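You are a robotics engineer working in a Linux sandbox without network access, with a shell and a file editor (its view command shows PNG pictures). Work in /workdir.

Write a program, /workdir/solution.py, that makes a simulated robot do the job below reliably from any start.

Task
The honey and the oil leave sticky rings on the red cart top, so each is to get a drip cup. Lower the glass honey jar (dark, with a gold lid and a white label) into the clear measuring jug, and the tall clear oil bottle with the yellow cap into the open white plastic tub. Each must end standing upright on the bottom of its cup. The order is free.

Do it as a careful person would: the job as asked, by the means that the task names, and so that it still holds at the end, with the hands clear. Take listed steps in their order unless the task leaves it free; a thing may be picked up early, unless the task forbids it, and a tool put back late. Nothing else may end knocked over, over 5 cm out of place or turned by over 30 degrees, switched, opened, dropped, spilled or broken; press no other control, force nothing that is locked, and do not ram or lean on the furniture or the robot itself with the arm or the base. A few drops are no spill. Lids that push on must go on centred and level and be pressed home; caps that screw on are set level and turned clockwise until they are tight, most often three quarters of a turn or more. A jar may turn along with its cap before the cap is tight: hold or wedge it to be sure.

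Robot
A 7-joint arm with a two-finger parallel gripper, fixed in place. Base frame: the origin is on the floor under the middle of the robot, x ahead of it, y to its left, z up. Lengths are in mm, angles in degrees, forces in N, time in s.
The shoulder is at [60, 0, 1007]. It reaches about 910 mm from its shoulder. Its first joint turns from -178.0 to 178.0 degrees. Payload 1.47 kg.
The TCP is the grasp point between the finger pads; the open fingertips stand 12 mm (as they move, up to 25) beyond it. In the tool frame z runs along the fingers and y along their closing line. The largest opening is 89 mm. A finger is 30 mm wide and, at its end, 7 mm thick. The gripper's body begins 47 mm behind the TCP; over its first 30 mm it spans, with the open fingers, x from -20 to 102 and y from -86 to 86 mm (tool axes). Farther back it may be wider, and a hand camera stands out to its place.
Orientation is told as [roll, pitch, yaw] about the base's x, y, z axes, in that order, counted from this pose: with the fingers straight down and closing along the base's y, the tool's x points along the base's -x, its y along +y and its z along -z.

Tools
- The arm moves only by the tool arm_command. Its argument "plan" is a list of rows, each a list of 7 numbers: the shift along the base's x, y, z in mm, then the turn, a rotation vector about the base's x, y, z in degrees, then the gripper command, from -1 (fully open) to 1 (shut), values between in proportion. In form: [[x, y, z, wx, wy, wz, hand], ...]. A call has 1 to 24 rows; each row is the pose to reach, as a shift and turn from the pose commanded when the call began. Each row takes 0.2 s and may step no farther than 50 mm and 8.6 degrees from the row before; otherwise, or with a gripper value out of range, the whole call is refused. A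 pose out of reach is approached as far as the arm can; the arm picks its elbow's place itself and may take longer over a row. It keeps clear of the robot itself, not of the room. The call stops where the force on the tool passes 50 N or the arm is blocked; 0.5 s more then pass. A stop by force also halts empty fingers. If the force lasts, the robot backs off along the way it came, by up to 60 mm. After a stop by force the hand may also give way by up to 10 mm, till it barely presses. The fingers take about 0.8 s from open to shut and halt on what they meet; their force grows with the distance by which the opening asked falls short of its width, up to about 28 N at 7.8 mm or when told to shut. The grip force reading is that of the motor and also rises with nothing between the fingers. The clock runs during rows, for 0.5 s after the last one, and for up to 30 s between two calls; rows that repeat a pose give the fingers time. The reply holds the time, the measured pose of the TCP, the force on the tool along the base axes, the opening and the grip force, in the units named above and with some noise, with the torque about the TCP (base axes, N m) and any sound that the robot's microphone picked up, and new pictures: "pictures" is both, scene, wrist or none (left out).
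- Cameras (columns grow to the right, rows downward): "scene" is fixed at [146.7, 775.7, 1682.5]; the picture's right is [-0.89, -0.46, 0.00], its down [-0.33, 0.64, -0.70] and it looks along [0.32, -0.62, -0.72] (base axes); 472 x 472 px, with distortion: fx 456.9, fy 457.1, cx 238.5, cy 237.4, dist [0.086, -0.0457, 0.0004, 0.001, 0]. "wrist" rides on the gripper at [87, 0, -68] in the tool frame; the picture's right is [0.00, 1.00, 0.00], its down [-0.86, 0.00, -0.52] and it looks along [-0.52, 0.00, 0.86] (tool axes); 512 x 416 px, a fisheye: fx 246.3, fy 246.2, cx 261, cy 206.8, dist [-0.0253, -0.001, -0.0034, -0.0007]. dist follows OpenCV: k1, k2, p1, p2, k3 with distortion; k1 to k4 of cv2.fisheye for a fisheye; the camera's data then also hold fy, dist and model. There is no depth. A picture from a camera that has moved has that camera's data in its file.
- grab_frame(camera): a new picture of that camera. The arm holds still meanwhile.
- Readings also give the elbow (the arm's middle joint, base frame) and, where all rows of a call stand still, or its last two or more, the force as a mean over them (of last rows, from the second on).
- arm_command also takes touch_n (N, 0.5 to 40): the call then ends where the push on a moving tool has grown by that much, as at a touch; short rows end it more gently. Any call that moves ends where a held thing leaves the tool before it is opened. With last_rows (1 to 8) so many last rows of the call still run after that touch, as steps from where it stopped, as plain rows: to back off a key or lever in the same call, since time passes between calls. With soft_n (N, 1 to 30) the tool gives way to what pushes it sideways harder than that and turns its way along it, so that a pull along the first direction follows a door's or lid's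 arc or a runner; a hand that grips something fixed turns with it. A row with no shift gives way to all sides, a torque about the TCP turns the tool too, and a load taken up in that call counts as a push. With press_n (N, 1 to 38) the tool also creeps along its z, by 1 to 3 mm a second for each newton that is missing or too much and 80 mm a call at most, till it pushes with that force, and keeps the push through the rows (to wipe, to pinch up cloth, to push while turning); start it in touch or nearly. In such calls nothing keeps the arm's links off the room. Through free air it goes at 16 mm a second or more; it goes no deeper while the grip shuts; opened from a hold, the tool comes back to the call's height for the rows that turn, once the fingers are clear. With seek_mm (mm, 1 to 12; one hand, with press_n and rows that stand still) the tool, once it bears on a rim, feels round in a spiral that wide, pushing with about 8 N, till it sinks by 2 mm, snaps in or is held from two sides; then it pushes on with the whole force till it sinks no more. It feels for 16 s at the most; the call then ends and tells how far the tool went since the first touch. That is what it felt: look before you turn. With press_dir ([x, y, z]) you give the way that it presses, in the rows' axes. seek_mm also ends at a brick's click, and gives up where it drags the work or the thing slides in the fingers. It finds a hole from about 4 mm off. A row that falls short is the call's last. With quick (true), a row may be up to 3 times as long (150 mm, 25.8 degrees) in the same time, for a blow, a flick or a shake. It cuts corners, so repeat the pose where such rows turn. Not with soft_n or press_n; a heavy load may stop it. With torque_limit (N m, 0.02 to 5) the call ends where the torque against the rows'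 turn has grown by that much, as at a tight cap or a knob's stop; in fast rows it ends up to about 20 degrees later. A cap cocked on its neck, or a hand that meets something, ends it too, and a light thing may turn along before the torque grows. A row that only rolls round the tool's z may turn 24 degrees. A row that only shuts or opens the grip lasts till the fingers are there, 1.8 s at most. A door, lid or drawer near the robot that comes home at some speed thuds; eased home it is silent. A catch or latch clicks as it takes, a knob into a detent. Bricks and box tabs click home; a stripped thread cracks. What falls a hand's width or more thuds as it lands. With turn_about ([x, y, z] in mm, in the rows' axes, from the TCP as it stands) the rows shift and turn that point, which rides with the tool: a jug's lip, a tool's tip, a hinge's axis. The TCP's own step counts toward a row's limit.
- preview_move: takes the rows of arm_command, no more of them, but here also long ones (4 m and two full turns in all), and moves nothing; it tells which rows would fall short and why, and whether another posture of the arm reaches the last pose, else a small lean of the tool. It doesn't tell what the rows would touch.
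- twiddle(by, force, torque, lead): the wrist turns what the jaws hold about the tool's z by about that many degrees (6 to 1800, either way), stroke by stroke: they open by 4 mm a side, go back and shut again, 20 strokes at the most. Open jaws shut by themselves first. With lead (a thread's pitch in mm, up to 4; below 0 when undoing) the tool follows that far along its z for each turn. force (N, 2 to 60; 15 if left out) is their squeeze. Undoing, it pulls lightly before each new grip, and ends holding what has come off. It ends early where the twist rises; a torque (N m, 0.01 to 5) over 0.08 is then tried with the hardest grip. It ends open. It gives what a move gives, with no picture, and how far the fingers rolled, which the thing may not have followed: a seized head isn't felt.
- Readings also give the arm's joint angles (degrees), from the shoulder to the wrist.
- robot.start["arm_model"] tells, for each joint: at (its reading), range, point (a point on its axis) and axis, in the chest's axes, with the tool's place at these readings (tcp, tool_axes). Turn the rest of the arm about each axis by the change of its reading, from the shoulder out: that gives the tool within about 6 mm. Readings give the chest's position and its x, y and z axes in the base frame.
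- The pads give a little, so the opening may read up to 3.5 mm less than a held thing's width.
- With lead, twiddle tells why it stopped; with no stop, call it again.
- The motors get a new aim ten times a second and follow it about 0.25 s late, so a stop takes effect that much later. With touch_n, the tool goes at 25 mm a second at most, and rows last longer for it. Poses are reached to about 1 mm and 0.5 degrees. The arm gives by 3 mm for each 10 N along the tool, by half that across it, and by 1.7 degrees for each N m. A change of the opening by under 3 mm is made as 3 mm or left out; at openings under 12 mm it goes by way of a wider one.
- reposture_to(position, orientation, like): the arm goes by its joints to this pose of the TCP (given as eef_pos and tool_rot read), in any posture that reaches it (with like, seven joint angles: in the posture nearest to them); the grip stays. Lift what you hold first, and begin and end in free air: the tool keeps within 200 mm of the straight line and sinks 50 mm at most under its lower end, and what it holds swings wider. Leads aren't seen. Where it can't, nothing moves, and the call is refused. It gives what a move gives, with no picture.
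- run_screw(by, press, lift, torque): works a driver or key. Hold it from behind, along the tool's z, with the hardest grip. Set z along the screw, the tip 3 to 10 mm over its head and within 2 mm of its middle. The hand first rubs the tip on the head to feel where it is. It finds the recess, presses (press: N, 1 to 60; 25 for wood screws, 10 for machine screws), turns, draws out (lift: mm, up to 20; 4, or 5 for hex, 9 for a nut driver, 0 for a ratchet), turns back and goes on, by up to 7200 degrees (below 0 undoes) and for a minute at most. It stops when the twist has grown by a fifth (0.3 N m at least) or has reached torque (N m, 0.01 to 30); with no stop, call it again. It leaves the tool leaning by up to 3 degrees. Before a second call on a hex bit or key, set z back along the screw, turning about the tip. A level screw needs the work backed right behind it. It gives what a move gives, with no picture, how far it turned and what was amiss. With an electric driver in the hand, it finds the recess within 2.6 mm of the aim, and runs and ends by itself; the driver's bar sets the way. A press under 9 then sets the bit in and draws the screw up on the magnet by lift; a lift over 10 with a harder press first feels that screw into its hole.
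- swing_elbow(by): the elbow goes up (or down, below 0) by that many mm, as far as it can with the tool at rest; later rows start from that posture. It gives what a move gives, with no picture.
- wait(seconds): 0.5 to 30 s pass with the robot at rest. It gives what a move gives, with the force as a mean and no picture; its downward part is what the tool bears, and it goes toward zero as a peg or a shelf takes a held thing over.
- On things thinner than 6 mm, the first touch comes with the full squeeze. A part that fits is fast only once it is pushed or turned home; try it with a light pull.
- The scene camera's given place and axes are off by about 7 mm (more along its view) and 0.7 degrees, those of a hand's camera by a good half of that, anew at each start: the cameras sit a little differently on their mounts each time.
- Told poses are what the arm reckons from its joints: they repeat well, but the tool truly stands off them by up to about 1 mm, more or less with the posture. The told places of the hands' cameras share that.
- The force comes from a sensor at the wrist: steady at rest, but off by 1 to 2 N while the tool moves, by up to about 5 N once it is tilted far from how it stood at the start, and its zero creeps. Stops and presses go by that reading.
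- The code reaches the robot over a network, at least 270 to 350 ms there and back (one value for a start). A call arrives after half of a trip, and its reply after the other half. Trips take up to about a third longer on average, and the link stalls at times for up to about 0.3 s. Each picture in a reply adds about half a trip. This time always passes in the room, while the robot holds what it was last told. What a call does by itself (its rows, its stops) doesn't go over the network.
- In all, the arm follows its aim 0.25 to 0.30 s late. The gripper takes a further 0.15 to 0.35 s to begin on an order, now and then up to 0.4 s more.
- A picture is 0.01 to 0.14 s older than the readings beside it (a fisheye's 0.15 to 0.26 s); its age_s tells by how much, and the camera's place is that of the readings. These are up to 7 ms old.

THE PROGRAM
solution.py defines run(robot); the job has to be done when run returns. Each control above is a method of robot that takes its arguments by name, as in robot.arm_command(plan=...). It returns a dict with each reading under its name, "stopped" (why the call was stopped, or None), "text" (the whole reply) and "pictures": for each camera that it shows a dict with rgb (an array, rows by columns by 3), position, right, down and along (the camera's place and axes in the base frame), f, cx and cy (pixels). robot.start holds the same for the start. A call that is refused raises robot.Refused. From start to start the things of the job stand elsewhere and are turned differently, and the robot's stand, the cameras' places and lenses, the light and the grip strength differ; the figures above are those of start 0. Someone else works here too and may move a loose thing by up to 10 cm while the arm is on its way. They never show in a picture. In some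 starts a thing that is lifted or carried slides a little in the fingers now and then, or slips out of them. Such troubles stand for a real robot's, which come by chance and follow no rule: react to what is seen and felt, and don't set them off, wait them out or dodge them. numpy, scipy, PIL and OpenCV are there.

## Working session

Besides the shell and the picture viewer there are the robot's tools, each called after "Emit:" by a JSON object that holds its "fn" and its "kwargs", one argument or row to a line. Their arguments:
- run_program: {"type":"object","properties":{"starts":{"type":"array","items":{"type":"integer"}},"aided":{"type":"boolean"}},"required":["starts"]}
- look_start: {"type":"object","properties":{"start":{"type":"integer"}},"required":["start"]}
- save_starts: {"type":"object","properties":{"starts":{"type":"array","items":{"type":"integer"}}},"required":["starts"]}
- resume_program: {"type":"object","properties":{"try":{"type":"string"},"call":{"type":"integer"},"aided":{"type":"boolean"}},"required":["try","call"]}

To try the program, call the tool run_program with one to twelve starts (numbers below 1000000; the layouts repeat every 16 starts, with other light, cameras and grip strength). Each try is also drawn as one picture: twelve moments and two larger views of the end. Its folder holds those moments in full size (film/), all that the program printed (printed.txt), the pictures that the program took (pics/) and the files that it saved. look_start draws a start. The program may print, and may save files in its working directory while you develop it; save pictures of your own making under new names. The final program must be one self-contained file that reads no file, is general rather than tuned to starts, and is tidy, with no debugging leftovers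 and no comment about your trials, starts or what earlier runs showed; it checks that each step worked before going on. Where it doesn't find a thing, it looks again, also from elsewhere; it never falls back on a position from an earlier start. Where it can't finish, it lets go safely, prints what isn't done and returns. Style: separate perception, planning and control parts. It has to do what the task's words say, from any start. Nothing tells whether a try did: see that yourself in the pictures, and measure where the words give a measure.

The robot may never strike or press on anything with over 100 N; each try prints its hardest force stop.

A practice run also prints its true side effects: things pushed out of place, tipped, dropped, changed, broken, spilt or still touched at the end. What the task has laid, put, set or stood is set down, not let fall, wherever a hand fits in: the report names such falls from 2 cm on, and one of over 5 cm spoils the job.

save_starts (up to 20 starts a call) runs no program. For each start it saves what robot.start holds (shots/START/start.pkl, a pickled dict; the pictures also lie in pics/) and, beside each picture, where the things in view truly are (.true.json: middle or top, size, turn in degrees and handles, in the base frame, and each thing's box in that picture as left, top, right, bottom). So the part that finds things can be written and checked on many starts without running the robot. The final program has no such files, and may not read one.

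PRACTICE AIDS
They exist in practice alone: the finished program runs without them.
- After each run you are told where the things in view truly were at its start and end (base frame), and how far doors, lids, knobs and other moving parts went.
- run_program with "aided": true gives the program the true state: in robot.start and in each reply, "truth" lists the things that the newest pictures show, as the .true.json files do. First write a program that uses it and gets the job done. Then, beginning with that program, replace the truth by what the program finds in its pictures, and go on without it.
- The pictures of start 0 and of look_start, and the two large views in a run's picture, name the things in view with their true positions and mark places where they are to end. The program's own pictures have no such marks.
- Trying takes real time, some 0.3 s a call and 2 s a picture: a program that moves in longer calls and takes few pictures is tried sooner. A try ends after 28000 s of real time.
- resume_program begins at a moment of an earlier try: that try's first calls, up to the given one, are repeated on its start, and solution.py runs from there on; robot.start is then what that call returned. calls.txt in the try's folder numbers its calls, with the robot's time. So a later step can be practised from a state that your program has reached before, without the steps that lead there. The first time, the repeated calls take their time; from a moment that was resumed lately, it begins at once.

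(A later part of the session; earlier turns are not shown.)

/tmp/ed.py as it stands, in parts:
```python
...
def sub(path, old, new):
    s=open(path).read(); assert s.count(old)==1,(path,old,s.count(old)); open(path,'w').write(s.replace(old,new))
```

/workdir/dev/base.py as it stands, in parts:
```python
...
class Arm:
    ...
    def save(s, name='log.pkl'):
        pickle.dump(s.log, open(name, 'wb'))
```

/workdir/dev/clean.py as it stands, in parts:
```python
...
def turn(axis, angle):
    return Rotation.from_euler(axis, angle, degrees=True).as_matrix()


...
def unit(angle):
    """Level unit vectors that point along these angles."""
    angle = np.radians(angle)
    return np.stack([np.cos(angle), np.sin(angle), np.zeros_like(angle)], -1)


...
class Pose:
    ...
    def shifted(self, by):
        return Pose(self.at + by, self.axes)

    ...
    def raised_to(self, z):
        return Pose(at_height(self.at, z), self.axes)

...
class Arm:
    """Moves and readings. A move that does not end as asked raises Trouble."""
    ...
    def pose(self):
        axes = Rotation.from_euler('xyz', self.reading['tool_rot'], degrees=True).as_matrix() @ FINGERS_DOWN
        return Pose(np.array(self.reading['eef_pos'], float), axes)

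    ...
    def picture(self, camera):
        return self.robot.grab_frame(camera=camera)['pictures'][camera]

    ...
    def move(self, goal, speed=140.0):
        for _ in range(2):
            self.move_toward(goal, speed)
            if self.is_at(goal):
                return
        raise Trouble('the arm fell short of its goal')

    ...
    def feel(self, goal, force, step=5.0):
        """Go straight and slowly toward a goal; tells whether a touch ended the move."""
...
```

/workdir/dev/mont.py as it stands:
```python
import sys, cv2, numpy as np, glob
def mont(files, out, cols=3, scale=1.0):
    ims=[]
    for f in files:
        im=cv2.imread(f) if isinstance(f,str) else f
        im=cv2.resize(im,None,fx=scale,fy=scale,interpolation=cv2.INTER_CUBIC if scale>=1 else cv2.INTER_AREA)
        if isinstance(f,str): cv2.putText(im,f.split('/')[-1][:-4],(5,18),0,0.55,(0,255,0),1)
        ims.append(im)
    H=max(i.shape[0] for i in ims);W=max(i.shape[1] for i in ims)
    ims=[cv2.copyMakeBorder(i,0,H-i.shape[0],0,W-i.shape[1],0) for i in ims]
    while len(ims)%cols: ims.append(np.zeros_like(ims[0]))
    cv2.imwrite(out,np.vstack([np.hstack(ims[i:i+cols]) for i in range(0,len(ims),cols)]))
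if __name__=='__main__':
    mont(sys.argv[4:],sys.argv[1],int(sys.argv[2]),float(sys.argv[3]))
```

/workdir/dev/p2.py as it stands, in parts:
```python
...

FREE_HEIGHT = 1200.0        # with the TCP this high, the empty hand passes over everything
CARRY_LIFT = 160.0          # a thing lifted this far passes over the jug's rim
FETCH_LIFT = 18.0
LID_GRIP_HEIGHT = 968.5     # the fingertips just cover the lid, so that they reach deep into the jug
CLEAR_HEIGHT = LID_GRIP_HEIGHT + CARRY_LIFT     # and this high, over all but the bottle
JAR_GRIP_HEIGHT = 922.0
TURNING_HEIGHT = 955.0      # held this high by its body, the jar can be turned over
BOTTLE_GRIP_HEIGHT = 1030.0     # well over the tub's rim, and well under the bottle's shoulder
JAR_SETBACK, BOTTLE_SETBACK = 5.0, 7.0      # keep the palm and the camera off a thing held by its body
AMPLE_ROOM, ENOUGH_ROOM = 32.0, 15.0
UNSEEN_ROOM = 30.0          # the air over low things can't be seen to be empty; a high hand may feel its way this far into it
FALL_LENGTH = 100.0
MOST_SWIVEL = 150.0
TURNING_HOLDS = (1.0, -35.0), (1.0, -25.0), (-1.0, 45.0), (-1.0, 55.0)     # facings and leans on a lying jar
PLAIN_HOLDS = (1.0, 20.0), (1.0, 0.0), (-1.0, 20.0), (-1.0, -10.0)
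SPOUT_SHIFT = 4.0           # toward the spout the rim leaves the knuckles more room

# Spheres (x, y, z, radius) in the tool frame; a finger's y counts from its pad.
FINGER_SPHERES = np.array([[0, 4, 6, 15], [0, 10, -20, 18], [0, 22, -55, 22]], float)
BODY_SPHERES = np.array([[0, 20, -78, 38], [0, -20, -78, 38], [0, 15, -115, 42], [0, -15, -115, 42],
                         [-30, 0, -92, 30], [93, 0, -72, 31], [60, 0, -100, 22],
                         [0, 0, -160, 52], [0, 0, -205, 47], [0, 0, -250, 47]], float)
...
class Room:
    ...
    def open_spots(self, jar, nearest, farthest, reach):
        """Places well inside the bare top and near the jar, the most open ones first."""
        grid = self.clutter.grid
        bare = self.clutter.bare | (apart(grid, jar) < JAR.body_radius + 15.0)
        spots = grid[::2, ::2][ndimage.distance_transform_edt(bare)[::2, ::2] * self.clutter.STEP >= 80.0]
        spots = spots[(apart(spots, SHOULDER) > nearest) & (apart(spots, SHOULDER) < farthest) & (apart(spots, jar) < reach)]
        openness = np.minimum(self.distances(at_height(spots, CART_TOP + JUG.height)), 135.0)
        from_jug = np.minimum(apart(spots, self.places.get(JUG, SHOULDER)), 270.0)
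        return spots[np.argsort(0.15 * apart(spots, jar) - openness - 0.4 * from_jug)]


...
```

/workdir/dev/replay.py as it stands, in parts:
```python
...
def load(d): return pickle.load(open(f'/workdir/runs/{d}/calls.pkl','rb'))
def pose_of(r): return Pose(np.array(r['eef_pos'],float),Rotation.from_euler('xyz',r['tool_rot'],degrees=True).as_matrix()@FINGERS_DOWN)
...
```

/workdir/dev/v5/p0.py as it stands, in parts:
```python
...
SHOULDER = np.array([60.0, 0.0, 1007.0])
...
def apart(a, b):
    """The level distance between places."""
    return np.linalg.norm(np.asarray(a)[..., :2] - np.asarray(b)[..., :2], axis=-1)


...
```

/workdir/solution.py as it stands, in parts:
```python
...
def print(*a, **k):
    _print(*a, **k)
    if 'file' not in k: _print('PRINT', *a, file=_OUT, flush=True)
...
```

View /workdir/runs/032_start263/film.png

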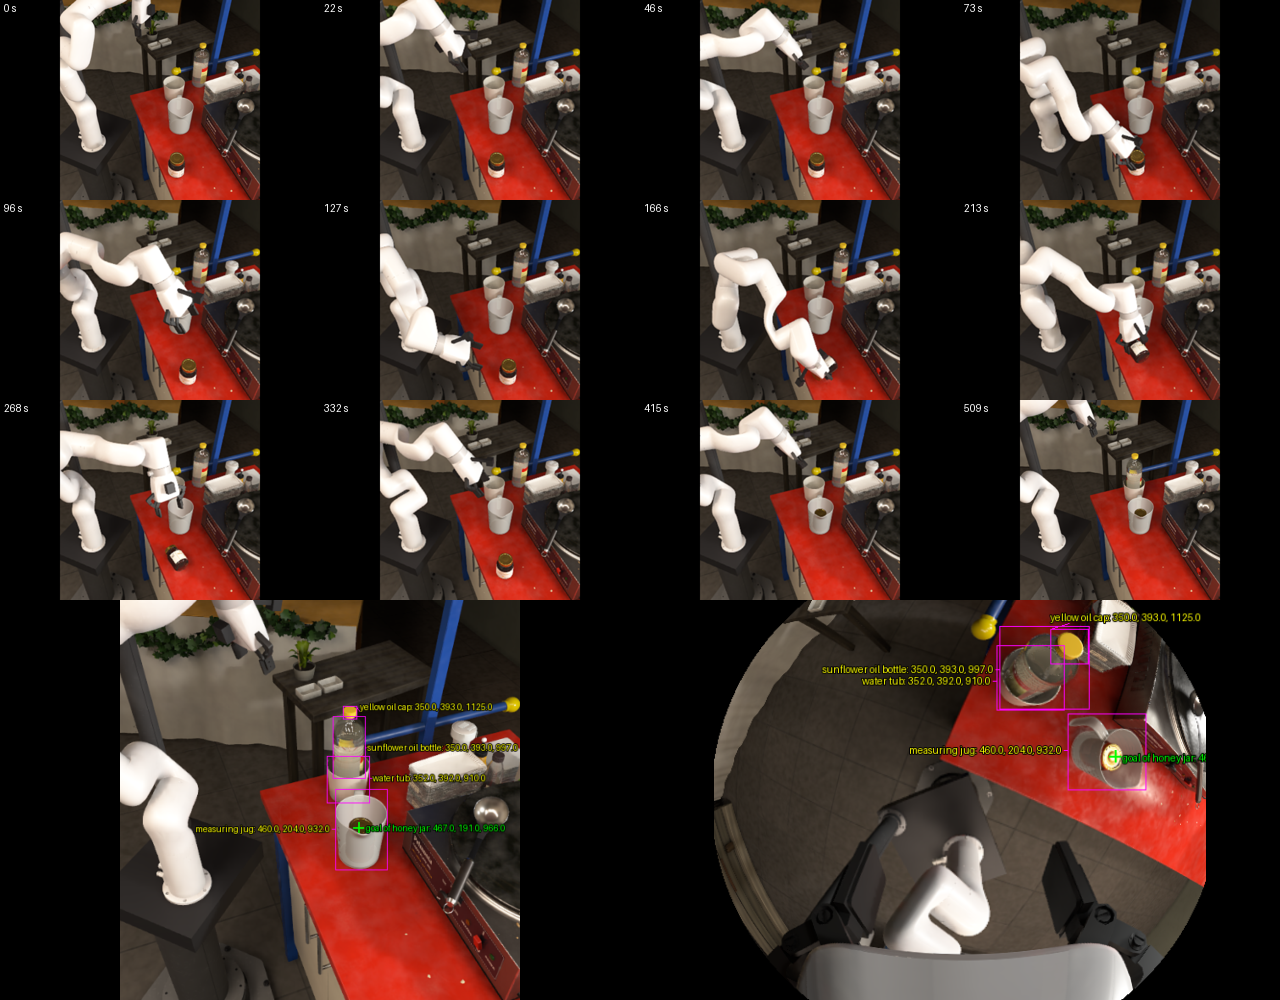

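```bash
cd /workdir/dev; mkdir -p v6; cp p0.py p1.py p2.py p3.py v6/; ./build.sh final; awk 'length>120{print FILENAME": "FNR": "$0}' p0.py p1.py p2.py p3.py; python -m pyflakes ../solution.py 2>&1 | head; python - <<'EOF'
import ast,re
s=open('/workdir/solution.py').read(); t=ast.parse(s)
names=set()
for n in ast.walk(t):
    if isinstance(n,(ast.FunctionDef,ast.ClassDef)): names.add(n.name)
    if isinstance(n,ast.Name) and isinstance(n.ctx,ast.Store): names.add(n.id)
    if isinstance(n,ast.Attribute) and isinstance(n.ctx,ast.Store): names.add(n.attr)
print([n for n in names if len(re.findall(r'\b'+n+r'\b',s))<2])
EOF
```

```text
1305 ../solution.py
p1.py: 22:         self.bare_top = cv2.erode((self.red > 0.4).astype(np.float32), cv2.getStructuringElement(cv2.MORPH_ELLIPSE, (7, 7)))
p2.py: 16: UNSEEN_ROOM = 30.0          # the air over low things can't be seen to be empty; a high hand may feel its way this far into it
p2.py: 179:         spots = spots[(apart(spots, SHOULDER) > nearest) & (apart(spots, SHOULDER) < farthest) & (apart(spots, jar) < reach)]
python3.13: No module named pyflakes
[]
```

```bash
cd /workdir/dev; cat > /tmp/e1.py <<'EOF'
import sys; sys.path.insert(0,'/tmp')
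from ed import sub
sub('p1.py','''        self.bare_top = cv2.erode((self.red > 0.4).astype(np.float32), cv2.getStructuringElement(cv2.MORPH_ELLIPSE, (7, 7)))
''','''        self.bare_top = cv2.erode(np.float32(self.red > 0.4), cv2.getStructuringElement(cv2.MORPH_ELLIPSE, (7, 7)))
''')
sub('p2.py','''        spots = spots[(apart(spots, SHOULDER) > nearest) & (apart(spots, SHOULDER) < farthest) & (apart(spots, jar) < reach)]
''','''        distance = apart(spots, SHOULDER)
        spots = spots[(distance > nearest) & (distance < farthest) & (apart(spots, jar) < reach)]
''')
sub('p2.py','"""Places well inside the bare top and near the jar, the most open ones first."""','"""Places well inside the bare top and within reach of the jar, the most open ones first."""')
s=open('p2.py').read()
a=s.index('FREE_HEIGHT = '); b=s.index('# Spheres')
s=s[:a]+'''CARRY_LIFT = 160.0              # a thing lifted this far passes over the jug's rim
FETCH_LIFT = 18.0               # and this far, over the bare top
LID_GRIP_HEIGHT = 968.5         # the fingertips just cover the lid, so that they reach deep into the jug
JAR_GRIP_HEIGHT = 922.0         # on the jar's body, under its shoulder
TURNING_HEIGHT = 955.0          # held this high by its body, the jar can be turned over
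BOTTLE_GRIP_HEIGHT = 1030.0     # well over the tub's rim, and well under the bottle's shoulder
FREE_HEIGHT = 1200.0            # with the TCP this high, the empty hand passes over everything
CLEAR_HEIGHT = LID_GRIP_HEIGHT + CARRY_LIFT     # and this high, over all but the bottle
JAR_SETBACK, BOTTLE_SETBACK = 5.0, 7.0          # keep the palm and the camera off a thing held by its body
SPOUT_SHIFT = 4.0               # toward the spout the rim leaves the knuckles more room
FALL_LENGTH = 100.0             # a jar that falls over comes to lie about this far away
MOST_SWIVEL = 150.0
AMPLE_ROOM, ENOUGH_ROOM = 32.0, 15.0
UNSEEN_ROOM = 30.0              # the air over low things can't be seen to be empty; the hand feels its way into it

# Holds on a lying jar, as the facing and lean of lying_grasp: those from which it can be stood up, and others.
TURNING_HOLDS = (1.0, -35.0), (1.0, -25.0), (-1.0, 45.0), (-1.0, 55.0)
PLAIN_HOLDS = (1.0, 20.0), (1.0, 0.0), (-1.0, 20.0), (-1.0, -10.0)

'''+s[b:]
open('p2.py','w').write(s)
EOF
python /tmp/e1.py; ./build.sh; awk 'length>120{print FILENAME": "FNR": "$0}' p0.py p1.py p2.py p3.py
```

```text
1373 ../solution.py
```

Emit:
{"fn": "run_program", "kwargs": {
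  "starts": [304,305,306,307,308,309,310,311]
}}

```text
start 304: the program ran to its end; ended at 310 s after 142 calls; force stops 0; side effects: none; picture: runs/033_start304/film.png
truly, at the start (base frame, mm): honey jar middle [598.0, 50.0, 908.0], turned -99.0 degrees; measuring jug middle [405.0, 105.0, 932.0], turned 145.0 degrees; sunflower oil bottle middle [457.0, 594.0, 993.0], turned -123.0 degrees; water tub middle [400.0, 371.0, 910.0], turned -144.0 degrees
truly, at the end (base frame, mm): honey jar middle [419.0, 95.0, 912.0], turned -97.0 degrees; measuring jug middle [405.0, 105.0, 932.0], turned 145.0 degrees; sunflower oil bottle middle [400.0, 372.0, 997.0], turned -87.0 degrees; water tub middle [400.0, 371.0, 910.0], turned -144.0 degrees; yellow oil cap middle [400.0, 372.0, 1125.0], turned -87.0 degrees; lid middle [419.0, 95.0, 956.0], turned -97.0 degrees
truly, parts that move: thermostat dial turns from 0 (shut) to 240 (open) degrees: 0 at the start, 0 to 0 on the way, 0 at the end; griddle power switch turns from -14 (shut) to 14 (open) degrees: -14 at the start, -14 to -14 on the way, -14 at the end
The honey jar stands in the measuring jug.
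The oil bottle stands in the white tub.

start 305: the program ran to its end; ended at 299 s after 142 calls; force stops 0; side effects: none; picture: runs/033_start305/film.png
truly, at the start (base frame, mm): honey jar middle [517.0, 11.0, 908.0], turned 7.0 degrees; measuring jug middle [369.0, 85.0, 932.0], turned -151.0 degrees; sunflower oil bottle middle [355.0, 545.0, 993.0], turned 10.0 degrees; water tub middle [300.0, 352.0, 910.0], turned -41.0 degrees; yellow oil cap middle [355.0, 545.0, 1122.0], turned 10.0 degrees
truly, at the end (base frame, mm): measuring jug middle [369.0, 85.0, 932.0], turned -151.0 degrees; sunflower oil bottle middle [300.0, 352.0, 997.0], turned 66.0 degrees; water tub middle [300.0, 352.0, 910.0], turned -41.0 degrees; yellow oil cap middle [300.0, 352.0, 1125.0], turned 66.0 degrees; lid middle [386.0, 94.0, 956.0], turned 65.0 degrees
truly, parts that move: thermostat dial turns from 0 (shut) to 240 (open) degrees: 0 at the start, 0 to 0 on the way, 0 at the end; griddle power switch turns from -14 (shut) to 14 (open) degrees: -14 at the start, -14 to -14 on the way, -14 at the end
The honey jar stands in the measuring jug.
The oil bottle stands in the white tub.

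start 306: the program ran to its end; ended at 298 s after 137 calls; force stops 0; side effects: none; picture: runs/033_start306/film.png
truly, at the start (base frame, mm): honey jar middle [539.0, -127.0, 908.0], turned -61.0 degrees; measuring jug middle [428.0, 104.0, 932.0], turned 71.0 degrees; sunflower oil bottle middle [409.0, 492.0, 993.0], turned 164.0 degrees; water tub middle [194.0, 264.0, 910.0], turned -20.0 degrees; lid middle [539.0, -127.0, 952.0], turned -61.0 degrees; ladle middle [694.0, 102.0, 1046.0], turned -95.0 degrees; thermostat dial middle [666.0, 52.0, 933.0], turned to 0.0 degrees (shut 0.0, open 240.0)
truly, at the end (base frame, mm): measuring jug middle [428.0, 104.0, 932.0], turned 71.0 degrees; sunflower oil bottle middle [193.0, 264.0, 997.0], turned -126.0 degrees; water tub middle [194.0, 264.0, 910.0], turned -20.0 degrees; yellow oil cap middle [193.0, 264.0, 1125.0], turned -126.0 degrees
truly, parts that move: thermostat dial turns from 0 (shut) to 240 (open) degrees: 0 at the start, 0 to 0 on the way, 0 at the end; griddle power switch turns from -14 (shut) to 14 (open) degrees: -14 at the start, -14 to -14 on the way, -14 at the end; right cart cupboard door turns from 0 (shut) to 108 (open) degrees: 0 at the start, 0 to 0 on the way, 0 at the end
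The honey jar stands in the measuring jug.
The oil bottle stands in the white tub.

start 307: the program ran to its end; ended at 305 s after 143 calls; force stops 0; side effects: none; picture: runs/033_start307/film.png
truly, at the start (base frame, mm): honey jar middle [698.0, -54.0, 908.0], turned -155.0 degrees; measuring jug middle [434.0, 176.0, 932.0], turned 119.0 degrees; sunflower oil bottle middle [439.0, 502.0, 993.0], turned 36.0 degrees; water tub middle [291.0, 335.0, 910.0], turned -6.0 degrees; yellow oil cap middle [439.0, 502.0, 1122.0], turned 36.0 degrees
truly, at the end (base frame, mm): honey jar middle [442.0, 158.0, 912.0], turned -2.0 degrees; measuring jug middle [434.0, 176.0, 932.0], turned 119.0 degrees; sunflower oil bottle middle [289.0, 338.0, 997.0], turned 100.0 degrees; water tub middle [291.0, 335.0, 910.0], turned -6.0 degrees; yellow oil cap middle [289.0, 338.0, 1125.0], turned 100.0 degrees
truly, parts that move: griddle power switch turns from -14 (shut) to 14 (open) degrees: -14 at the start, -14 to -14 on the way, -14 at the end; thermostat dial turns from 0 (shut) to 240 (open) degrees: 0 at the start, 0 to 0 on the way, 0 at the end
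The honey jar stands in the measuring jug.
The oil bottle stands in the white tub.

start 308: the program ran to its end; ended at 412 s after 208 calls; force stops 0; side effects: none; picture: runs/033_start308/film.png
truly, at the start (base frame, mm): honey jar middle [753.0, -74.0, 908.0], turned 48.0 degrees; measuring jug middle [357.0, 171.0, 932.0], turned -131.0 degrees; sunflower oil bottle middle [409.0, 452.0, 993.0], turned -92.0 degrees; water tub middle [261.0, 347.0, 910.0], turned -165.0 degrees; yellow oil cap middle [409.0, 452.0, 1122.0], turned -92.0 degrees
truly, at the end (base frame, mm): honey jar middle [371.0, 185.0, 912.0], turned -34.0 degrees; measuring jug middle [358.0, 172.0, 932.0], turned -131.0 degrees; sunflower oil bottle middle [245.0, 356.0, 997.0], turned 16.0 degrees; water tub middle [251.0, 352.0, 910.0], turned -165.0 degrees; yellow oil cap middle [245.0, 356.0, 1125.0], turned 16.0 degrees; lid middle [371.0, 185.0, 956.0], turned -34.0 degrees
truly, parts that move: griddle power switch turns from -14 (shut) to 14 (open) degrees: -14 at the start, -14 to -14 on the way, -14 at the end; thermostat dial turns from 0 (shut) to 240 (open) degrees: 0 at the start, 0 to 0 on the way, 0 at the end
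Starting afresh with the oil bottle: the oil bottle does not hang freely in the hand.
Starting afresh with the oil bottle: the oil bottle does not hang freely in the hand.
The honey jar stands in the measuring jug.
The oil bottle stands in the white tub.

start 309: the program ran to its end; ended at 364 s after 173 calls; force stops 0; side effects: none; picture: runs/033_start309/film.png
truly, at the start (base frame, mm): honey jar middle [552.0, 4.0, 908.0], turned -155.0 degrees; measuring jug middle [357.0, 121.0, 932.0], turned 169.0 degrees; sunflower oil bottle middle [355.0, 487.0, 993.0], turned 12.0 degrees; water tub middle [221.0, 292.0, 910.0], turned 74.0 degrees; yellow oil cap middle [355.0, 487.0, 1122.0], turned 12.0 degrees
truly, at the end (base frame, mm): honey jar middle [375.0, 119.0, 912.0], turned 40.0 degrees; measuring jug middle [357.0, 121.0, 932.0], turned 169.0 degrees; sunflower oil bottle middle [210.0, 303.0, 997.0], turned 93.0 degrees; water tub middle [215.0, 297.0, 910.0], turned 74.0 degrees; yellow oil cap middle [210.0, 303.0, 1125.0], turned 93.0 degrees
truly, parts that move: thermostat dial turns from 0 (shut) to 240 (open) degrees: 0 at the start, 0 to 0 on the way, 0 at the end; griddle power switch turns from -14 (shut) to 14 (open) degrees: -14 at the start, -14 to -14 on the way, -14 at the end
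Starting afresh with the honey jar: the arm stopped in row 6: the held thing left the tool; the commanded pose is now the measured one.
The honey jar stands in the measuring jug.
The oil bottle stands in the white tub.

start 310: the program ran to its end; ended at 286 s after 138 calls; force stops 0; side effects: none; picture: runs/033_start310/film.png
truly, at the start (base frame, mm): honey jar middle [574.0, 89.0, 908.0], turned -3.0 degrees; measuring jug middle [414.0, 175.0, 932.0], turned 42.0 degrees; sunflower oil bottle middle [437.0, 526.0, 993.0], turned -146.0 degrees; water tub middle [283.0, 290.0, 910.0], turned -117.0 degrees; yellow oil cap middle [437.0, 526.0, 1122.0], turned -146.0 degrees; lid middle [574.0, 89.0, 952.0], turned -3.0 degrees
truly, at the end (base frame, mm): measuring jug middle [414.0, 175.0, 932.0], turned 42.0 degrees; sunflower oil bottle middle [282.0, 292.0, 997.0], turned -87.0 degrees; water tub middle [283.0, 290.0, 910.0], turned -117.0 degrees; yellow oil cap middle [282.0, 292.0, 1125.0], turned -87.0 degrees; lid middle [399.0, 163.0, 956.0], turned 75.0 degrees
truly, parts that move: thermostat dial turns from 0 (shut) to 240 (open) degrees: 0 at the start, 0 to 0 on the way, 0 at the end; griddle power switch turns from -14 (shut) to 14 (open) degrees: -14 at the start, -14 to -14 on the way, -14 at the end
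The honey jar stands in the measuring jug.
The oil bottle stands in the white tub.

start 311: the program ran to its end; ended at 467 s after 239 calls; force stops 0; side effects: none; picture: runs/033_start311/film.png
truly, at the start (base frame, mm): honey jar middle [548.0, -50.0, 908.0], turned -10.0 degrees; measuring jug middle [460.0, 204.0, 932.0], turned 115.0 degrees; sunflower oil bottle middle [445.0, 550.0, 993.0], turned -59.0 degrees; water tub middle [351.0, 391.0, 910.0], turned -4.0 degrees; yellow oil cap middle [445.0, 550.0, 1122.0], turned -59.0 degrees
truly, at the end (base frame, mm): measuring jug middle [460.0, 204.0, 932.0], turned 115.0 degrees; sunflower oil bottle middle [350.0, 392.0, 997.0], turned -10.0 degrees; water tub middle [351.0, 391.0, 910.0], turned -4.0 degrees; yellow oil cap middle [350.0, 392.0, 1125.0], turned -10.0 degrees
truly, parts that move: thermostat dial turns from 0 (shut) to 240 (open) degrees: 0 at the start, 0 to 0 on the way, 0 at the end; griddle power switch turns from -14 (shut) to 14 (open) degrees: -14 at the start, -14 to -14 on the way, -14 at the end; right cart cupboard door turns from 0 (shut) to 108 (open) degrees: 0 at the start, 0 to 0 on the way, 0 at the end
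Starting afresh with the honey jar: the arm stopped in row 5: the held thing left the tool; the commanded pose is now the measured one.
Starting afresh with the honey jar: the arm stopped in row 6: the held thing left the tool; the commanded pose is now the measured one.
Starting afresh with the oil bottle: the oil bottle does not hang freely in the hand.
The honey jar stands in the measuring jug.
The oil bottle stands in the white tub.
```

```bash
cd /workdir; for s in 309 308; do echo == $s; n=$(grep -n "plan_bottle" runs/033_start$s/trace.txt | tail -2 | head -1 | cut -d: -f1); tail -n +$n runs/033_start$s/trace.txt | grep -v "grab\|>>\|<< let\|<< approach" | sed -E 's/ t=[0-9.]+//' | cut -c1-165 | head -42; done
```

```text
== 309
<< plan_bottle_grasp  [354.1 488.7] -> (Grasp([354.1 488.7] sw=0 lean=70) 3.7) 
<< plan_bottle_grasp  [220.3 293.6] -> (Grasp([220.3 293.6] sw=76 lean=70) 32.0) 
   #147 arm_command n=13 p=[303.0, 404.2, 1192.0] F=[0.1, -1.1, -0.7] gap=88.3 q=[53, -36, 12, 147, 43, -2, -35] ez=1275 
   #148 arm_command n=3 p=[302.9, 404.3, 1192.2] F=[0.1, -0.9, -0.6] gap=88.3 q=[53, -36, 12, 147, 43, -2, -35] ez=1275 
<< confirm  oil bottle  -> True [354.2 488.8] last [354.2 488.9] q=1.00 d=0.66 n=9
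   #150 arm_command n=23 p=[331.6, 451.6, 1096.3] F=[0.2, -0.7, -0.5] gap=88.3 q=[93, -16, -26, 150, 24, -28, -25] ez=1302 
<< confirm  oil bottle  -> True [354.2 488.7] last [354.3 488.7] q=1.00 d=0.56 n=10
   #152 arm_command n=15 p=[350.9, 482.8, 1032.6] F=[0.0, -0.9, -0.7] gap=88.3 q=[97, 2, -39, 147, -2, -39, 2] ez=1298 
   #153 wait n=0 p=[350.6, 482.8, 1032.7] F=[0.0, -1.0, -0.8] gap=88.3 q=[97, 2, -39, 147, -2, -39, 2] ez=1298 
   #154 arm_command n=3 p=[351.2, 482.5, 1033.4] F=[0.5, -2.3, 2.2] gap=75.2 q=[97, 2, -39, 147, -1, -39, 2] ez=1298 
   #155 arm_command n=6 p=[350.7, 483.7, 1049.5] F=[0.0, -0.9, -10.0] gap=74.8 q=[97, -1, -38, 146, 0, -35, -1] ez=1301 
   #156 wait n=0 p=[351.0, 483.6, 1049.6] F=[-0.1, -0.9, -10.0] gap=74.8 q=[97, -1, -38, 146, 0, -35, -1] ez=1301 
   #157 arm_command n=24 p=[351.0, 483.3, 1167.9] F=[-0.1, -0.6, -9.7] gap=74.8 q=[74, -14, -5, 134, 45, -14, -42] ez=1304 
   #158 arm_command n=5 p=[351.2, 483.0, 1192.3] F=[-0.3, -0.8, -10.0] gap=74.8 q=[55, -15, 12, 131, 47, -8, -42] ez=1303 
   #159 arm_command n=17 p=[224.3, 289.7, 1192.6] F=[-0.2, -1.6, -10.9] gap=74.8 q=[97, -49, -52, 128, 34, 79, -88] ez=1224 
   #160 swing_elbow n=0 p=[224.1, 289.5, 1192.5] F=[-0.5, -1.4, -11.0] gap=74.8 q=[44, -23, -21, 124, 57, 105, -109] ez=1296 
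   #161 arm_command n=21 p=[224.3, 288.8, 1092.0] F=[-0.3, -1.7, -10.7] gap=74.8 q=[43, -21, -21, 136, 55, 98, -122] ez=1298 
   #162 arm_command n=24 p=[224.2, 288.9, 1063.2] F=[-0.2, -1.5, -10.8] gap=74.8 q=[43, -18, -21, 139, 55, 96, -126] ez=1300 
   #163 arm_command n=24 p=[223.9, 290.4, 1043.1] F=[-0.4, -1.3, -9.5] gap=74.8 q=[43, -17, -21, 140, 55, 94, -129] ez=1302 stopped in row 20: the force on the tool 
<< lower -> True 
   #164 arm_command n=3 p=[223.7, 289.6, 1043.2] F=[-0.1, -1.4, -1.8] gap=88.8 q=[43, -17, -21, 140, 55, 94, -129] ez=1302 
   #165 arm_command n=16 p=[286.9, 230.7, 1192.0] F=[-0.5, -1.5, -1.5] gap=88.8 q=[40, -14, -29, 114, 53, 117, -115] ez=1302 
   #166 arm_command n=3 p=[286.8, 230.9, 1191.9] F=[-0.5, -1.5, -1.4] gap=88.8 q=[40, -14, -29, 114, 53, 117, -115] ez=1302 
   #167 arm_command n=24 p=[243.3, 155.4, 1249.5] F=[-0.2, 0.0, 0.0] gap=88.8 q=[-2, -47, 15, 106, 18, 108, -24] ez=1245 
   #169 arm_command n=6 p=[173.2, 211.8, 1249.1] F=[0.0, 0.0, -0.1] gap=88.8 q=[6, -50, 18, 106, 24, 111, -32] ez=1233 
   #171 arm_command n=6 p=[89.4, 238.3, 1249.4] F=[0.0, 0.0, -0.1] gap=88.8 q=[24, -50, 19, 105, 25, 113, -34] ez=1232 
<< best_track (  ) oil bottle 1133.0 [218.9 294.7] 140.0 -> Track([209.5 304.1] n=3 z=1133.6 q=[1.0, 1.0, 0.79]) 
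<< confirm  white tub  -> True [214.6 298.3] last [214.6 298.3] q=0.53 d=1.92 n=1
<< confirm  white tub  -> True [214.4 298.7] last [214.3 298.9] q=0.68 d=1.23 n=2
<< confirm  white tub  -> True [214.1 298.6] last [213.4 298.5] q=0.62 d=1.50 n=3
<< stands_in_cup -> True 
   #173 arm_command n=4 p=[96.3, 287.7, 1288.9] F=[-0.2, 0.0, -0.2] gap=88.8 q=[53, -35, 13, 95, 12, 104, -13] ez=1277 
PRINT The honey jar stands in the measuring jug.
PRINT The oil bottle stands in the white tub.
== 308
<< plan_bottle_grasp  [415.2 447.8] -> (Grasp([415.2 447.8] sw=0 lean=70) 12.6) 
<< plan_bottle_grasp  [261.4 347.5] -> (Grasp([261.4 347.5] sw=91 lean=70) 14.3) 
   #179 arm_command n=11 p=[353.6, 371.1, 1192.9] F=[0.0, 3.0, 1.6] gap=88.8 q=[51, -36, 4, 150, 15, -4, -12] ez=1275 
   #180 arm_command n=3 p=[353.5, 371.1, 1192.8] F=[0.0, 3.1, 1.7] gap=88.8 q=[51, -36, 4, 150, 15, -4, -12] ez=1275 
<< confirm  oil bottle  -> True [415.4 447.7] last [415.9 447.6] q=0.99 d=0.66 n=5
   #182 arm_command n=23 p=[387.9, 413.5, 1097.0] F=[0.0, 3.2, 1.8] gap=88.8 q=[62, -15, -7, 151, 9, -27, -8] ez=1304 
<< confirm  oil bottle  -> True [415.4 447.7] last [415.4 447.8] q=0.88 d=0.64 n=6
   #184 arm_command n=15 p=[412.2, 442.3, 1032.3] F=[-0.1, 3.4, 1.8] gap=88.8 q=[62, 2, -11, 147, -1, -39, 1] ez=1298 
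   #185 wait n=0 p=[412.0, 442.3, 1032.3] F=[-0.1, 3.4, 1.7] gap=88.8 q=[62, 2, -11, 147, -1, -39, 1] ez=1298 
   #186 arm_command n=3 p=[410.5, 442.4, 1033.1] F=[-1.5, 3.9, 4.2] gap=75.2 q=[62, 2, -10, 147, 0, -39, 0] ez=1298 
   #187 arm_command n=6 p=[412.1, 442.6, 1049.1] F=[0.0, 3.2, -7.7] gap=74.8 q=[61, -1, -10, 146, -1, -35, 1] ez=1301 
   #188 wait n=0 p=[412.3, 442.6, 1049.4] F=[0.0, 3.2, -7.8] gap=74.8 q=[61, -1, -10, 146, -1, -35, 1] ez=1301 
   #189 arm_command n=24 p=[411.1, 442.4, 1167.8] F=[0.1, 3.1, -7.5] gap=74.8 q=[53, -14, 0, 138, 8, -13, -7] ez=1304 
   #190 arm_command n=5 p=[411.6, 443.4, 1192.2] F=[0.1, 3.2, -7.6] gap=74.8 q=[50, -16, 3, 135, 8, -9, -7] ez=1303 
   #191 arm_command n=21 p=[267.3, 343.9, 1192.8] F=[-1.8, 3.1, -8.9] gap=74.8 q=[142, -71, -66, 107, 3, 82, -69] ez=1123 
   #192 swing_elbow n=0 p=[266.9, 343.9, 1192.3] F=[-2.1, 3.4, -8.6] gap=74.8 q=[123, -15, -87, 102, 50, 106, -108] ez=1290 
   #193 arm_command n=21 p=[266.8, 343.9, 1091.7] F=[-1.9, 3.1, -8.8] gap=74.8 q=[130, -18, -94, 114, 45, 97, -119] ez=1285 
   #194 arm_command n=24 p=[267.5, 343.6, 1063.0] F=[-2.0, 3.2, -8.5] gap=74.8 q=[132, -19, -97, 117, 44, 93, -122] ez=1282 
   #195 arm_command n=24 p=[266.4, 344.0, 1046.9] F=[-1.9, 3.5, -7.0] gap=74.8 q=[135, -20, -100, 119, 43, 91, -123] ez=1279 stopped in row 18: the force on the tool
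<< lower -> True 
   #196 arm_command n=3 p=[266.5, 344.0, 1046.9] F=[-1.9, 3.3, 0.6] gap=88.8 q=[135, -20, -100, 119, 43, 91, -123] ez=1278 
   #197 arm_command n=16 p=[340.2, 300.9, 1191.7] F=[-2.0, 3.2, 0.5] gap=88.8 q=[138, -27, -102, 91, 40, 109, -104] ez=1262 
   #198 arm_command n=3 p=[340.1, 301.0, 1191.6] F=[-1.9, 3.2, 0.5] gap=88.8 q=[138, -27, -102, 91, 40, 109, -104] ez=1262 
   #199 arm_command n=24 p=[258.6, 212.2, 1289.9] F=[0.3, 0.7, 0.5] gap=88.8 q=[36, -33, 5, 96, 5, 102, -6] ez=1281 
   #200 arm_command n=1 p=[257.6, 213.2, 1289.7] F=[0.2, 0.7, 0.5] gap=88.8 q=[36, -33, 5, 95, 5, 103, -5] ez=1281 
   #201 reposture_to n=0 p=[257.2, 212.7, 1290.2] F=[0.1, 0.6, 0.5] gap=88.8 q=[45, -33, 1, 95, 1, 103, -1] ez=1282 
   #202 arm_command n=4 p=[238.7, 162.7, 1248.4] F=[0.2, 0.6, 0.4] gap=88.8 q=[43, -43, 0, 108, 0, 103, 0] ez=1256 
   #204 arm_command n=6 p=[209.6, 260.6, 1249.4] F=[0.0, 0.9, 0.8] gap=88.8 q=[51, -44, 4, 113, 5, 87, -5] ez=1256 
   #206 arm_command n=6 p=[109.8, 236.3, 1249.4] F=[0.0, 0.6, 0.4] gap=88.8 q=[58, -44, 8, 108, 8, 104, -11] ez=1254 
<< best_track (  ) oil bottle 1133.0 [259.4 348. ] 140.0 -> Track([245.4 356.1] n=3 z=1133.6 q=[0.96, 1.0, 0.76]) 
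<< confirm  white tub  -> True [251.4 351.2] last [251.4 351.2] q=0.57 d=1.81 n=1
<< confirm  white tub  -> True [251.3 352.1] last [251.2 352.6] q=0.64 d=1.35 n=2
<< confirm  white tub  -> True [251.1 352. ] last [250.8 351.8] q=0.60 d=1.62 n=3
<< stands_in_cup -> True 
   #208 arm_command n=4 p=[120.3, 284.4, 1290.3] F=[-0.1, 0.8, 0.5] gap=88.8 q=[57, -34, 10, 95, 9, 104, -10] ez=1280 
PRINT The honey jar stands in the measuring jug.
PRINT The oil bottle stands in the white tub.
```

```bash
cd /workdir/dev; cat > t30.py <<'EOF'
from replay import *
import glob,os
for d in sorted(glob.glob('/workdir/runs/0[23][0-9]_start*')):
    if d[-12:-9] in ('023','024','025','031') or not os.path.exists(d+'/calls.pkl') or os.path.basename(d)<sys.argv[1]: continue
    L=load(os.path.basename(d)); R=[(n,r) for n,k,r in L if 'eef_pos' in r]
    idx=[i for i,(n,r) in enumerate(R) if n=='wait' and r['finger_gap']>85 and 1025<r['eef_pos'][2]<1040 and pose_of(r).lean>60 and R[i+1][1]['finger_gap']<80]
    if not idx: continue
    i=idx[-1]; e=R[i][1]; A=pose_of(e).axes; f0=np.array(e['ft_force'])@A; t0=np.array(e['wrist_torque'])@A; s=''
    for n,r in R[i+2:]:
        if r['finger_gap']>85: break
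        p=pose_of(r); f=np.array(r['ft_force'])-p.axes@f0; t=np.array(r['wrist_torque'])-p.axes@t0
        arm=np.array([t[1],-t[0],0])/-f[2]*1000; h=turn('z',p.heading); a=arm@h
        s+=f" {'w' if n=='wait' else ''}{a[0]:.0f},{a[1]:.0f}"; last=p
    print(os.path.basename(d),s,f'| z={last.at[2]:.0f}')
EOF
python t30.py 026
```

```text
026_start176  3,1 w1,-1 8,-1 5,-1 12,-10 6,-9 12,-5 14,-7 23,-27 -17,-14 | z=1038
026_start177  5,-0 w5,-1 2,1 3,3 22,7 26,7 24,7 32,7 30,15 | z=1037
026_start179  7,-1 w8,-1 7,1 12,3 28,14 19,16 23,16 30,18 102,21 21,32 | z=1037
026_start180  -1,2 w-1,2 -2,2 -4,2 -3,-12 -1,-17 1,-15 0,-13 -1,-15 | z=1037
026_start181  3,-2 w4,-0 2,1 1,1 9,-5 6,-4 -0,-5 7,-4 5,-4 | z=1037
028_start208  1,2 w-1,1 2,0 5,2 -1,-4 -5,-2 1,-4 -8,-4 -12,-12 -27,-1 | z=1035
028_start216  10,2 w10,1 8,1 8,3 21,-16 21,-16 22,-16 25,-16 24,-13 | z=1038
028_start222  8,-1 w11,-1 8,-1 8,-1 1,0 2,0 4,-0 -1,3 -1,2 | z=1037
029_start232  -0,0 w-2,-0 -3,-2 -3,3 6,10 6,8 8,10 20,16 | z=1052
029_start238  10,-0 w13,-0 1,-0 7,-2 8,-13 8,-16 14,-14 11,-12 20,-16 | z=1037
030_start248  9,-2 w8,-2 11,-0 5,0 -1,-11 -1,-10 -5,-10 2,-10 0,-12 | z=1037
030_start254  6,-0 w6,-0 2,2 5,0 7,-4 10,-5 11,-2 8,-2 3,1 | z=1037
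032_start263  5,-0 w7,1 -1,2 -1,4 16,7 16,7 12,8 10,21 | z=1036
032_start268  7,-0 w9,1 7,-0 8,0 5,2 8,1 7,1 8,4 0,13 | z=1038
032_start269  5,1 w4,0 9,-1 1,-0 -2,5 -5,6 -1,6 -8,8 | z=1042
032_start271  2,0 w1,1 4,3 4,2 15,-7 12,-4 19,-3 21,-5 19,3 | z=1037
033_start304  4,1 w6,0 3,2 8,0 11,7 10,8 11,8 17,7 5,17 | z=1038
033_start305  3,2 w1,2 6,-0 6,-0 9,2 8,2 7,4 10,1 5,6 | z=1037
033_start306  -4,2 w-6,2 -2,2 -4,-3 3,4 2,1 3,4 3,2 11,8 | z=1036
033_start307  2,-1 w3,-2 5,-1 5,0 -3,10 0,10 1,10 -4,8 6,14 -1,16 | z=1036
033_start308  3,-1 w1,-0 7,-1 6,-0 -5,-17 -1,-19 -1,-17 1,-19 1,-20 | z=1047
033_start309  7,1 w7,2 15,1 9,2 -6,14 -5,14 -4,15 -5,14 1,17 | z=1043
033_start310  9,2 w8,3 7,1 2,1 -0,0 -2,2 -2,1 -9,1 | z=1038
033_start311  8,0 w7,-0 11,1 11,1 9,6 9,8 9,8 17,7 14,18 | z=1038
```

```bash
cd /workdir; ls runs/033_start308/film runs/033_start309/film | tr '\n' ' '; grep -n -B3 -A12 "PRINT Starting" runs/033_start308/trace.txt | grep "^[0-9]*.   #\|PRINT\|best_track\|plan_bot" | grep -v grab | sed -E 's/ t=[0-9.]+//; s/q=\[[^]]*\] ez=[0-9]*//' | cut -c1-150; grep "plan_bottle" runs/033_start308/trace.txt
```

```text
runs/033_start308/film: 00_0s.png 01_23s.png 02_43s.png 03_75s.png 04_97s.png 05_117s.png 06_150s.png 07_180s.png 08_231s.png 09_290s.png 10_345s.png 11_412s.png  runs/033_start309/film: 00_0s.png 01_22s.png 02_42s.png 03_71s.png 04_88s.png 05_113s.png 06_136s.png 07_169s.png 08_206s.png 09_258s.png 10_307s.png 11_364s.png 197-   #123 wait n=0 p=[407.2, 446.8, 1049.8] F=[0.1, 3.2, -7.8] gap=76.8  
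198-   #124 arm_command n=24 p=[408.8, 446.0, 1065.7] F=[2.2, 2.4, 4.8] gap=79.6  stopped in row 4: the force on the tool changed by as much as was as
199-   #125 wait n=0 p=[407.6, 446.0, 1065.9] F=[2.0, 2.1, 5.1] gap=76.0  
200:PRINT Starting afresh with the oil bottle: the oil bottle does not hang freely in the hand.
202-   #126 wait n=0 p=[407.6, 446.0, 1065.9] F=[2.0, 2.1, 5.1] gap=76.0  
203-   #127 wait n=0 p=[407.6, 446.0, 1065.9] F=[2.0, 2.1, 5.1] gap=76.0  
205-   #128 arm_command n=3 p=[407.0, 445.6, 1065.8] F=[-0.1, 3.3, 1.6] gap=88.4  
206-   #129 arm_command n=14 p=[360.8, 388.9, 1187.0] F=[0.2, 3.2, 1.7] gap=88.4  
207-   #130 arm_command n=2 p=[360.3, 388.1, 1192.1] F=[0.1, 3.2, 1.6] gap=88.4  
208-   #131 arm_command n=3 p=[360.5, 388.1, 1191.8] F=[0.0, 3.3, 1.6] gap=88.4  
212-   #132 arm_command n=9 p=[252.6, 376.6, 1249.3] F=[-0.1, 1.3, 0.9] gap=88.4  
251-   #155 arm_command n=3 p=[410.7, 445.7, 1033.4] F=[-2.2, 2.9, 4.1] gap=75.6  
252-   #156 arm_command n=6 p=[411.6, 446.0, 1049.7] F=[1.8, 2.6, 0.7] gap=74.8  
253-   #157 wait n=0 p=[411.6, 445.9, 1049.7] F=[1.9, 2.6, 0.8] gap=74.8  
254:PRINT Starting afresh with the oil bottle: the oil bottle does not hang freely in the hand.
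256-   #158 wait n=0 p=[411.6, 445.9, 1049.7] F=[1.7, 2.5, 1.1] gap=74.8  
257-   #159 wait n=0 p=[411.6, 445.9, 1049.7] F=[1.7, 2.5, 1.0] gap=74.8  
259-   #160 arm_command n=3 p=[411.3, 445.8, 1049.5] F=[-0.1, 3.0, 1.7] gap=88.8  
260-   #161 arm_command n=15 p=[358.7, 381.8, 1193.4] F=[0.0, 3.2, 1.7] gap=88.8  
261-   #162 arm_command n=3 p=[358.9, 381.8, 1192.9] F=[0.0, 3.1, 1.6] gap=88.8  
265-   #163 arm_command n=9 p=[255.5, 375.9, 1248.7] F=[-0.1, 1.3, 0.9] gap=88.8  
<< plan_bottle_grasp  [410.4 452.5] -> (Grasp([410.4 452.5] sw=0 lean=70) 19.4) 
<< plan_bottle_grasp  [261.5 347.5] -> (Grasp([261.5 347.5] sw=91 lean=70) 29.0) 
<< plan_bottle_grasp  [415. 451.] -> (Grasp([415. 451.] sw=-0 lean=70) 15.0) 
<< plan_bottle_grasp  [261.5 347.5] -> (Grasp([261.5 347.5] sw=91 lean=70) 29.0) 
<< plan_bottle_grasp  [415.2 447.8] -> (Grasp([415.2 447.8] sw=0 lean=70) 12.6) 
<< plan_bottle_grasp  [261.4 347.5] -> (Grasp([261.4 347.5] sw=91 lean=70) 14.3) 
```

```bash
cd /workdir/dev; cat > t31.py <<'EOF'
from replay import *
import glob,os
for d in sorted(glob.glob('/workdir/runs/0[23][0-9]_start*')):
    b=os.path.basename(d)
    if b[:3] in ('023','024','025','031','033') or not os.path.exists(d+'/calls.pkl') or b<'022': continue
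    L=load(b); out={}; prev=None; s=''
    for n,k,r in L:
        if 'eef_pos' not in r: continue
        for name,lo,hi in (('sunflower oil bottle',73,80),('honey jar',57,61),('honey jar',66,71)):
            t=[t for t in r.get('truth',[]) or [] if t['name']==name]
            p=pose_of(r)
            if t and lo<r['finger_gap']<hi and apart(t[0]['centre'],p.at)<45 and t[0]['centre'][2]>(999 if lo>70 else 914):
                v=(np.array(t[0]['centre'])-p.at)@turn('z',p.heading)
                if prev is not None and prev[0]==lo and np.abs(v-prev[1]).max()>2.5 and (lo!=66 or abs(p.lean-prev[2])<3): s+=f' {name[:3]}{lo}:{np.round(v-prev[1]).astype(int)}'
                prev=(lo,v,p.lean); break
        else:
            if r['finger_gap']>85 or r['finger_gap']<50: prev=None
    if s: print(b,s)
EOF
python t31.py
```

```text
022_start122  sun73:[ 0  1 -5]
022_start146  sun73:[ 0  0 -6]
022_start9  sun73:[-1  0 -3]
026_start176  hon57:[  0 -21   4]
026_start177  hon57:[-3 38 12]
026_start181  hon57:[ -1 -44  18]
026_start182  hon57:[  0 -35  12]
030_start254  sun73:[-1 -3 -1]
032_start269  sun73:[ 0  0 -3]
```

Emit:
{"fn": "run_program", "kwargs": {
  "starts": [309],
  "aided": true
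}}

```text
start 309: the program ran to its end; ended at 349 s after 173 calls; force stops 0; side effects: none; picture: runs/034_start309/film.png
truly, at the start (base frame, mm): honey jar middle [552.0, 4.0, 908.0], turned -155.0 degrees; measuring jug middle [357.0, 121.0, 932.0], turned 169.0 degrees; sunflower oil bottle middle [355.0, 487.0, 993.0], turned 12.0 degrees; water tub middle [221.0, 292.0, 910.0], turned 74.0 degrees; yellow oil cap middle [355.0, 487.0, 1122.0], turned 12.0 degrees
truly, at the end (base frame, mm): honey jar middle [375.0, 118.0, 912.0], turned -128.0 degrees; measuring jug middle [357.0, 121.0, 932.0], turned 169.0 degrees; sunflower oil bottle middle [215.0, 298.0, 997.0], turned 93.0 degrees; water tub middle [220.0, 293.0, 910.0], turned 74.0 degrees; yellow oil cap middle [215.0, 298.0, 1125.0], turned 93.0 degrees
truly, parts that move: thermostat dial turns from 0 (shut) to 240 (open) degrees: 0 at the start, 0 to 0 on the way, 0 at the end; griddle power switch turns from -14 (shut) to 14 (open) degrees: -14 at the start, -14 to -14 on the way, -14 at the end
Starting afresh with the oil bottle: the oil bottle does not hang freely in the hand.
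The honey jar stands in the measuring jug.
The oil bottle stands in the white tub.
```

```bash
cd /workdir/dev; cat > t32.py <<'EOF'
from replay import *
L=load(sys.argv[1]); on=False
for i,(n,k,r) in enumerate(L):
    if 'eef_pos' not in r: continue
    p=pose_of(r); T={t['name']:np.array(t['centre']) for t in r.get('truth',[]) or []}
    if p.lean>65 and i>len(L)-int(sys.argv[2]):
        h=turn('z',p.heading); rel=lambda nm: np.round((T[nm]-p.at)@h).astype(int) if nm in T else None
        print(i,n[:5],np.round(p.at).astype(int),f'lean{p.lean:.1f} roll{np.degrees(p.axes[2,1]):.1f}',r['finger_gap'],rel('sunflower oil bottle'),rel('yellow oil cap'),r['ft_force'])
EOF
python t32.py 034_start309 26
```

```text
149 arm_c [ 303  411 1192] lean69.7 roll0.3 88.8 [  97   -3 -199] [ 97  -3 -70] [0.0, -0.8, -0.5]
151 arm_c [ 330  458 1097] lean70.0 roll-0.2 88.8 [  43   -2 -104] [43 -2 25] [0.1, -0.7, -0.6]
153 arm_c [ 350  490 1033] lean70.1 roll0.3 88.8 [  5  -1 -40] [ 5 -1 89] [0.1, -0.8, -0.5]
154 wait [ 350  490 1033] lean70.1 roll0.2 88.8 [  5  -2 -40] [ 5 -2 89] [0.0, -0.9, -0.6]
155 arm_c [ 350  490 1033] lean70.4 roll0.1 74.8 [  5  -1 -40] [ 5 -1 89] [0.0, -1.3, 2.0]
156 arm_c [ 349  491 1049] lean69.7 roll-0.2 74.8 [  5   0 -41] [ 7 -1 88] [0.1, -0.8, -9.9]
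157 wait [ 349  490 1049] lean69.6 roll-0.1 74.8 [  5  -1 -41] [ 6 -2 88] [0.1, -1.1, -9.8]
158 arm_c [ 350  490 1168] lean69.9 roll-0.1 74.8 [  6   0 -46] [ 3 -1 82] [0.1, -0.8, -9.7]
159 arm_c [ 349  490 1192] lean70.2 roll0.3 74.8 [  7  -1 -47] [ 3  0 82] [-0.3, -0.6, -10.0]
160 arm_c [ 225  290 1193] lean70.0 roll-0.0 74.8 [  6   1 -56] [ 0  0 73] [0.0, -1.4, -10.8]
161 arm_c [ 225  290 1091] lean70.0 roll-0.0 74.8 [  6   1 -56] [-1  0 73] [-0.2, -1.4, -10.8]
162 arm_c [ 225  289 1062] lean70.0 roll-0.0 74.8 [  7   1 -55] [ 0  0 73] [-0.4, -1.7, -10.9]
163 arm_c [ 224  290 1054] lean69.9 roll-0.1 74.8 [  7   1 -56] [ 0  0 73] [-0.3, -1.2, -9.1]
164 arm_c [ 225  290 1053] lean69.9 roll-0.1 88.8 [ 12   1 -56] [12  1 72] [-0.1, -1.6, -1.4]
165 arm_c [ 284  235 1193] lean69.9 roll-0.0 88.8 [  93    1 -196] [ 93   1 -68] [-0.2, -1.6, -1.5]
166 arm_c [ 284  235 1193] lean69.9 roll-0.1 88.8 [  93    1 -196] [ 93   1 -68] [-0.3, -1.4, -1.6]
```

```bash
cd /workdir; cat > dev/x_rim.py <<'EOF'

def run(robot):
    arm = Arm(robot); arm.grip = 1.0; top = arm.pose
    def tub(): return [(t['name'][:9], t['centre']) for t in robot.grab_frame(camera='scene')['truth'] if t['name'] in ('water tub', 'sunflower oil bottle')]
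    Image.fromarray(np.asarray(arm.picture('wrist')['rgb'], np.uint8)).save('inhand.png')
    for off in (12, 17, 23, 32):
        p = top.shifted(off * unit(top.heading)); arm.move(p, 60.)
        a = arm.feel(p.raised_to(1092.), 3.0); b = a or arm.feel(p.raised_to(1027.), 5.7, step=1.2)
        print(off + 7, a, b, arm.pose.at[2], arm.reading['ft_force'], tub())
        arm.move(arm.pose.raised_to(top.at[2]), 60.); print('   after', tub())
from PIL import Image
EOF
cat dev/clean.py dev/x_rim.py > solution.py
```

```text
(no output)
```

Emit:
{"fn": "resume_program", "kwargs": {
  "try": "034_start309",
  "call": 160,
  "aided": true
}}

```text
start 309: the program ran to its end; ended at 355 s after 23 calls; force stops 0; side effects: oil bottle is still touched; picture: runs/035_start309/film.png
truly, at the start (base frame, mm): honey jar middle [552.0, 4.0, 908.0], turned -155.0 degrees; measuring jug middle [357.0, 121.0, 932.0], turned 169.0 degrees; sunflower oil bottle middle [355.0, 487.0, 993.0], turned 12.0 degrees; water tub middle [221.0, 292.0, 910.0], turned 74.0 degrees; yellow oil cap middle [355.0, 487.0, 1122.0], turned 12.0 degrees
truly, at the end (base frame, mm): honey jar middle [375.0, 118.0, 912.0], turned -128.0 degrees; measuring jug middle [357.0, 121.0, 932.0], turned 169.0 degrees; sunflower oil bottle middle [191.0, 320.0, 1118.0], turned 92.0 degrees; water tub middle [187.0, 322.0, 910.0], turned 75.0 degrees; yellow oil cap middle [210.0, 303.0, 1245.0], turned 92.0 degrees; lid middle [375.0, 118.0, 956.0], turned -128.0 degrees; paper tray middle [531.0, 465.0, 981.0], turned -41.0 degrees; paper tray middle [531.0, 465.0, 979.0], turned -41.0 degrees; paper tray middle [531.0, 465.0, 977.0], turned -41.0 degrees; paper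 tray middle [531.0, 465.0, 973.0], turned -41.0 degrees; paper tray pack middle [531.0, 465.0, 940.0], turned -41.0 degrees
truly, parts that move: thermostat dial turns from 0 (shut) to 240 (open) degrees: 0 at the start, 0 to 0 on the way, 0 at the end; griddle power switch turns from -14 (shut) to 14 (open) degrees: -14 at the start, -14 to -14 on the way, -14 at the end
19 False True 1053.8 [0.2, -1.5, -9.5] [('sunflower', [211.0, 302.0, 998.0]), ('water tub', [212.0, 300.0, 910.0])]
   after [('sunflower', [211.0, 301.0, 1129.0]), ('water tub', [212.0, 300.0, 910.0])]
24 True True 1169.0 [-0.2, -1.5, -10.9] [('sunflower', [208.0, 304.0, 1102.0]), ('water tub', [212.0, 300.0, 910.0])]
   after [('sunflower', [208.0, 304.0, 1126.0]), ('water tub', [212.0, 300.0, 910.0])]
30 True True 1157.6 [-0.7, -1.3, -10.9] [('sunflower', [199.0, 313.0, 1090.0]), ('water tub', [199.0, 313.0, 910.0])]
   after [('sunflower', [200.0, 312.0, 1119.0]), ('water tub', [199.0, 313.0, 910.0])]
39 True True 1161.3 [-0.4, -1.5, -10.8] [('sunflower', [191.0, 320.0, 1087.0]), ('water tub', [187.0, 322.0, 910.0])]
   after [('sunflower', [191.0, 320.0, 1118.0]), ('water tub', [187.0, 322.0, 910.0])]
```

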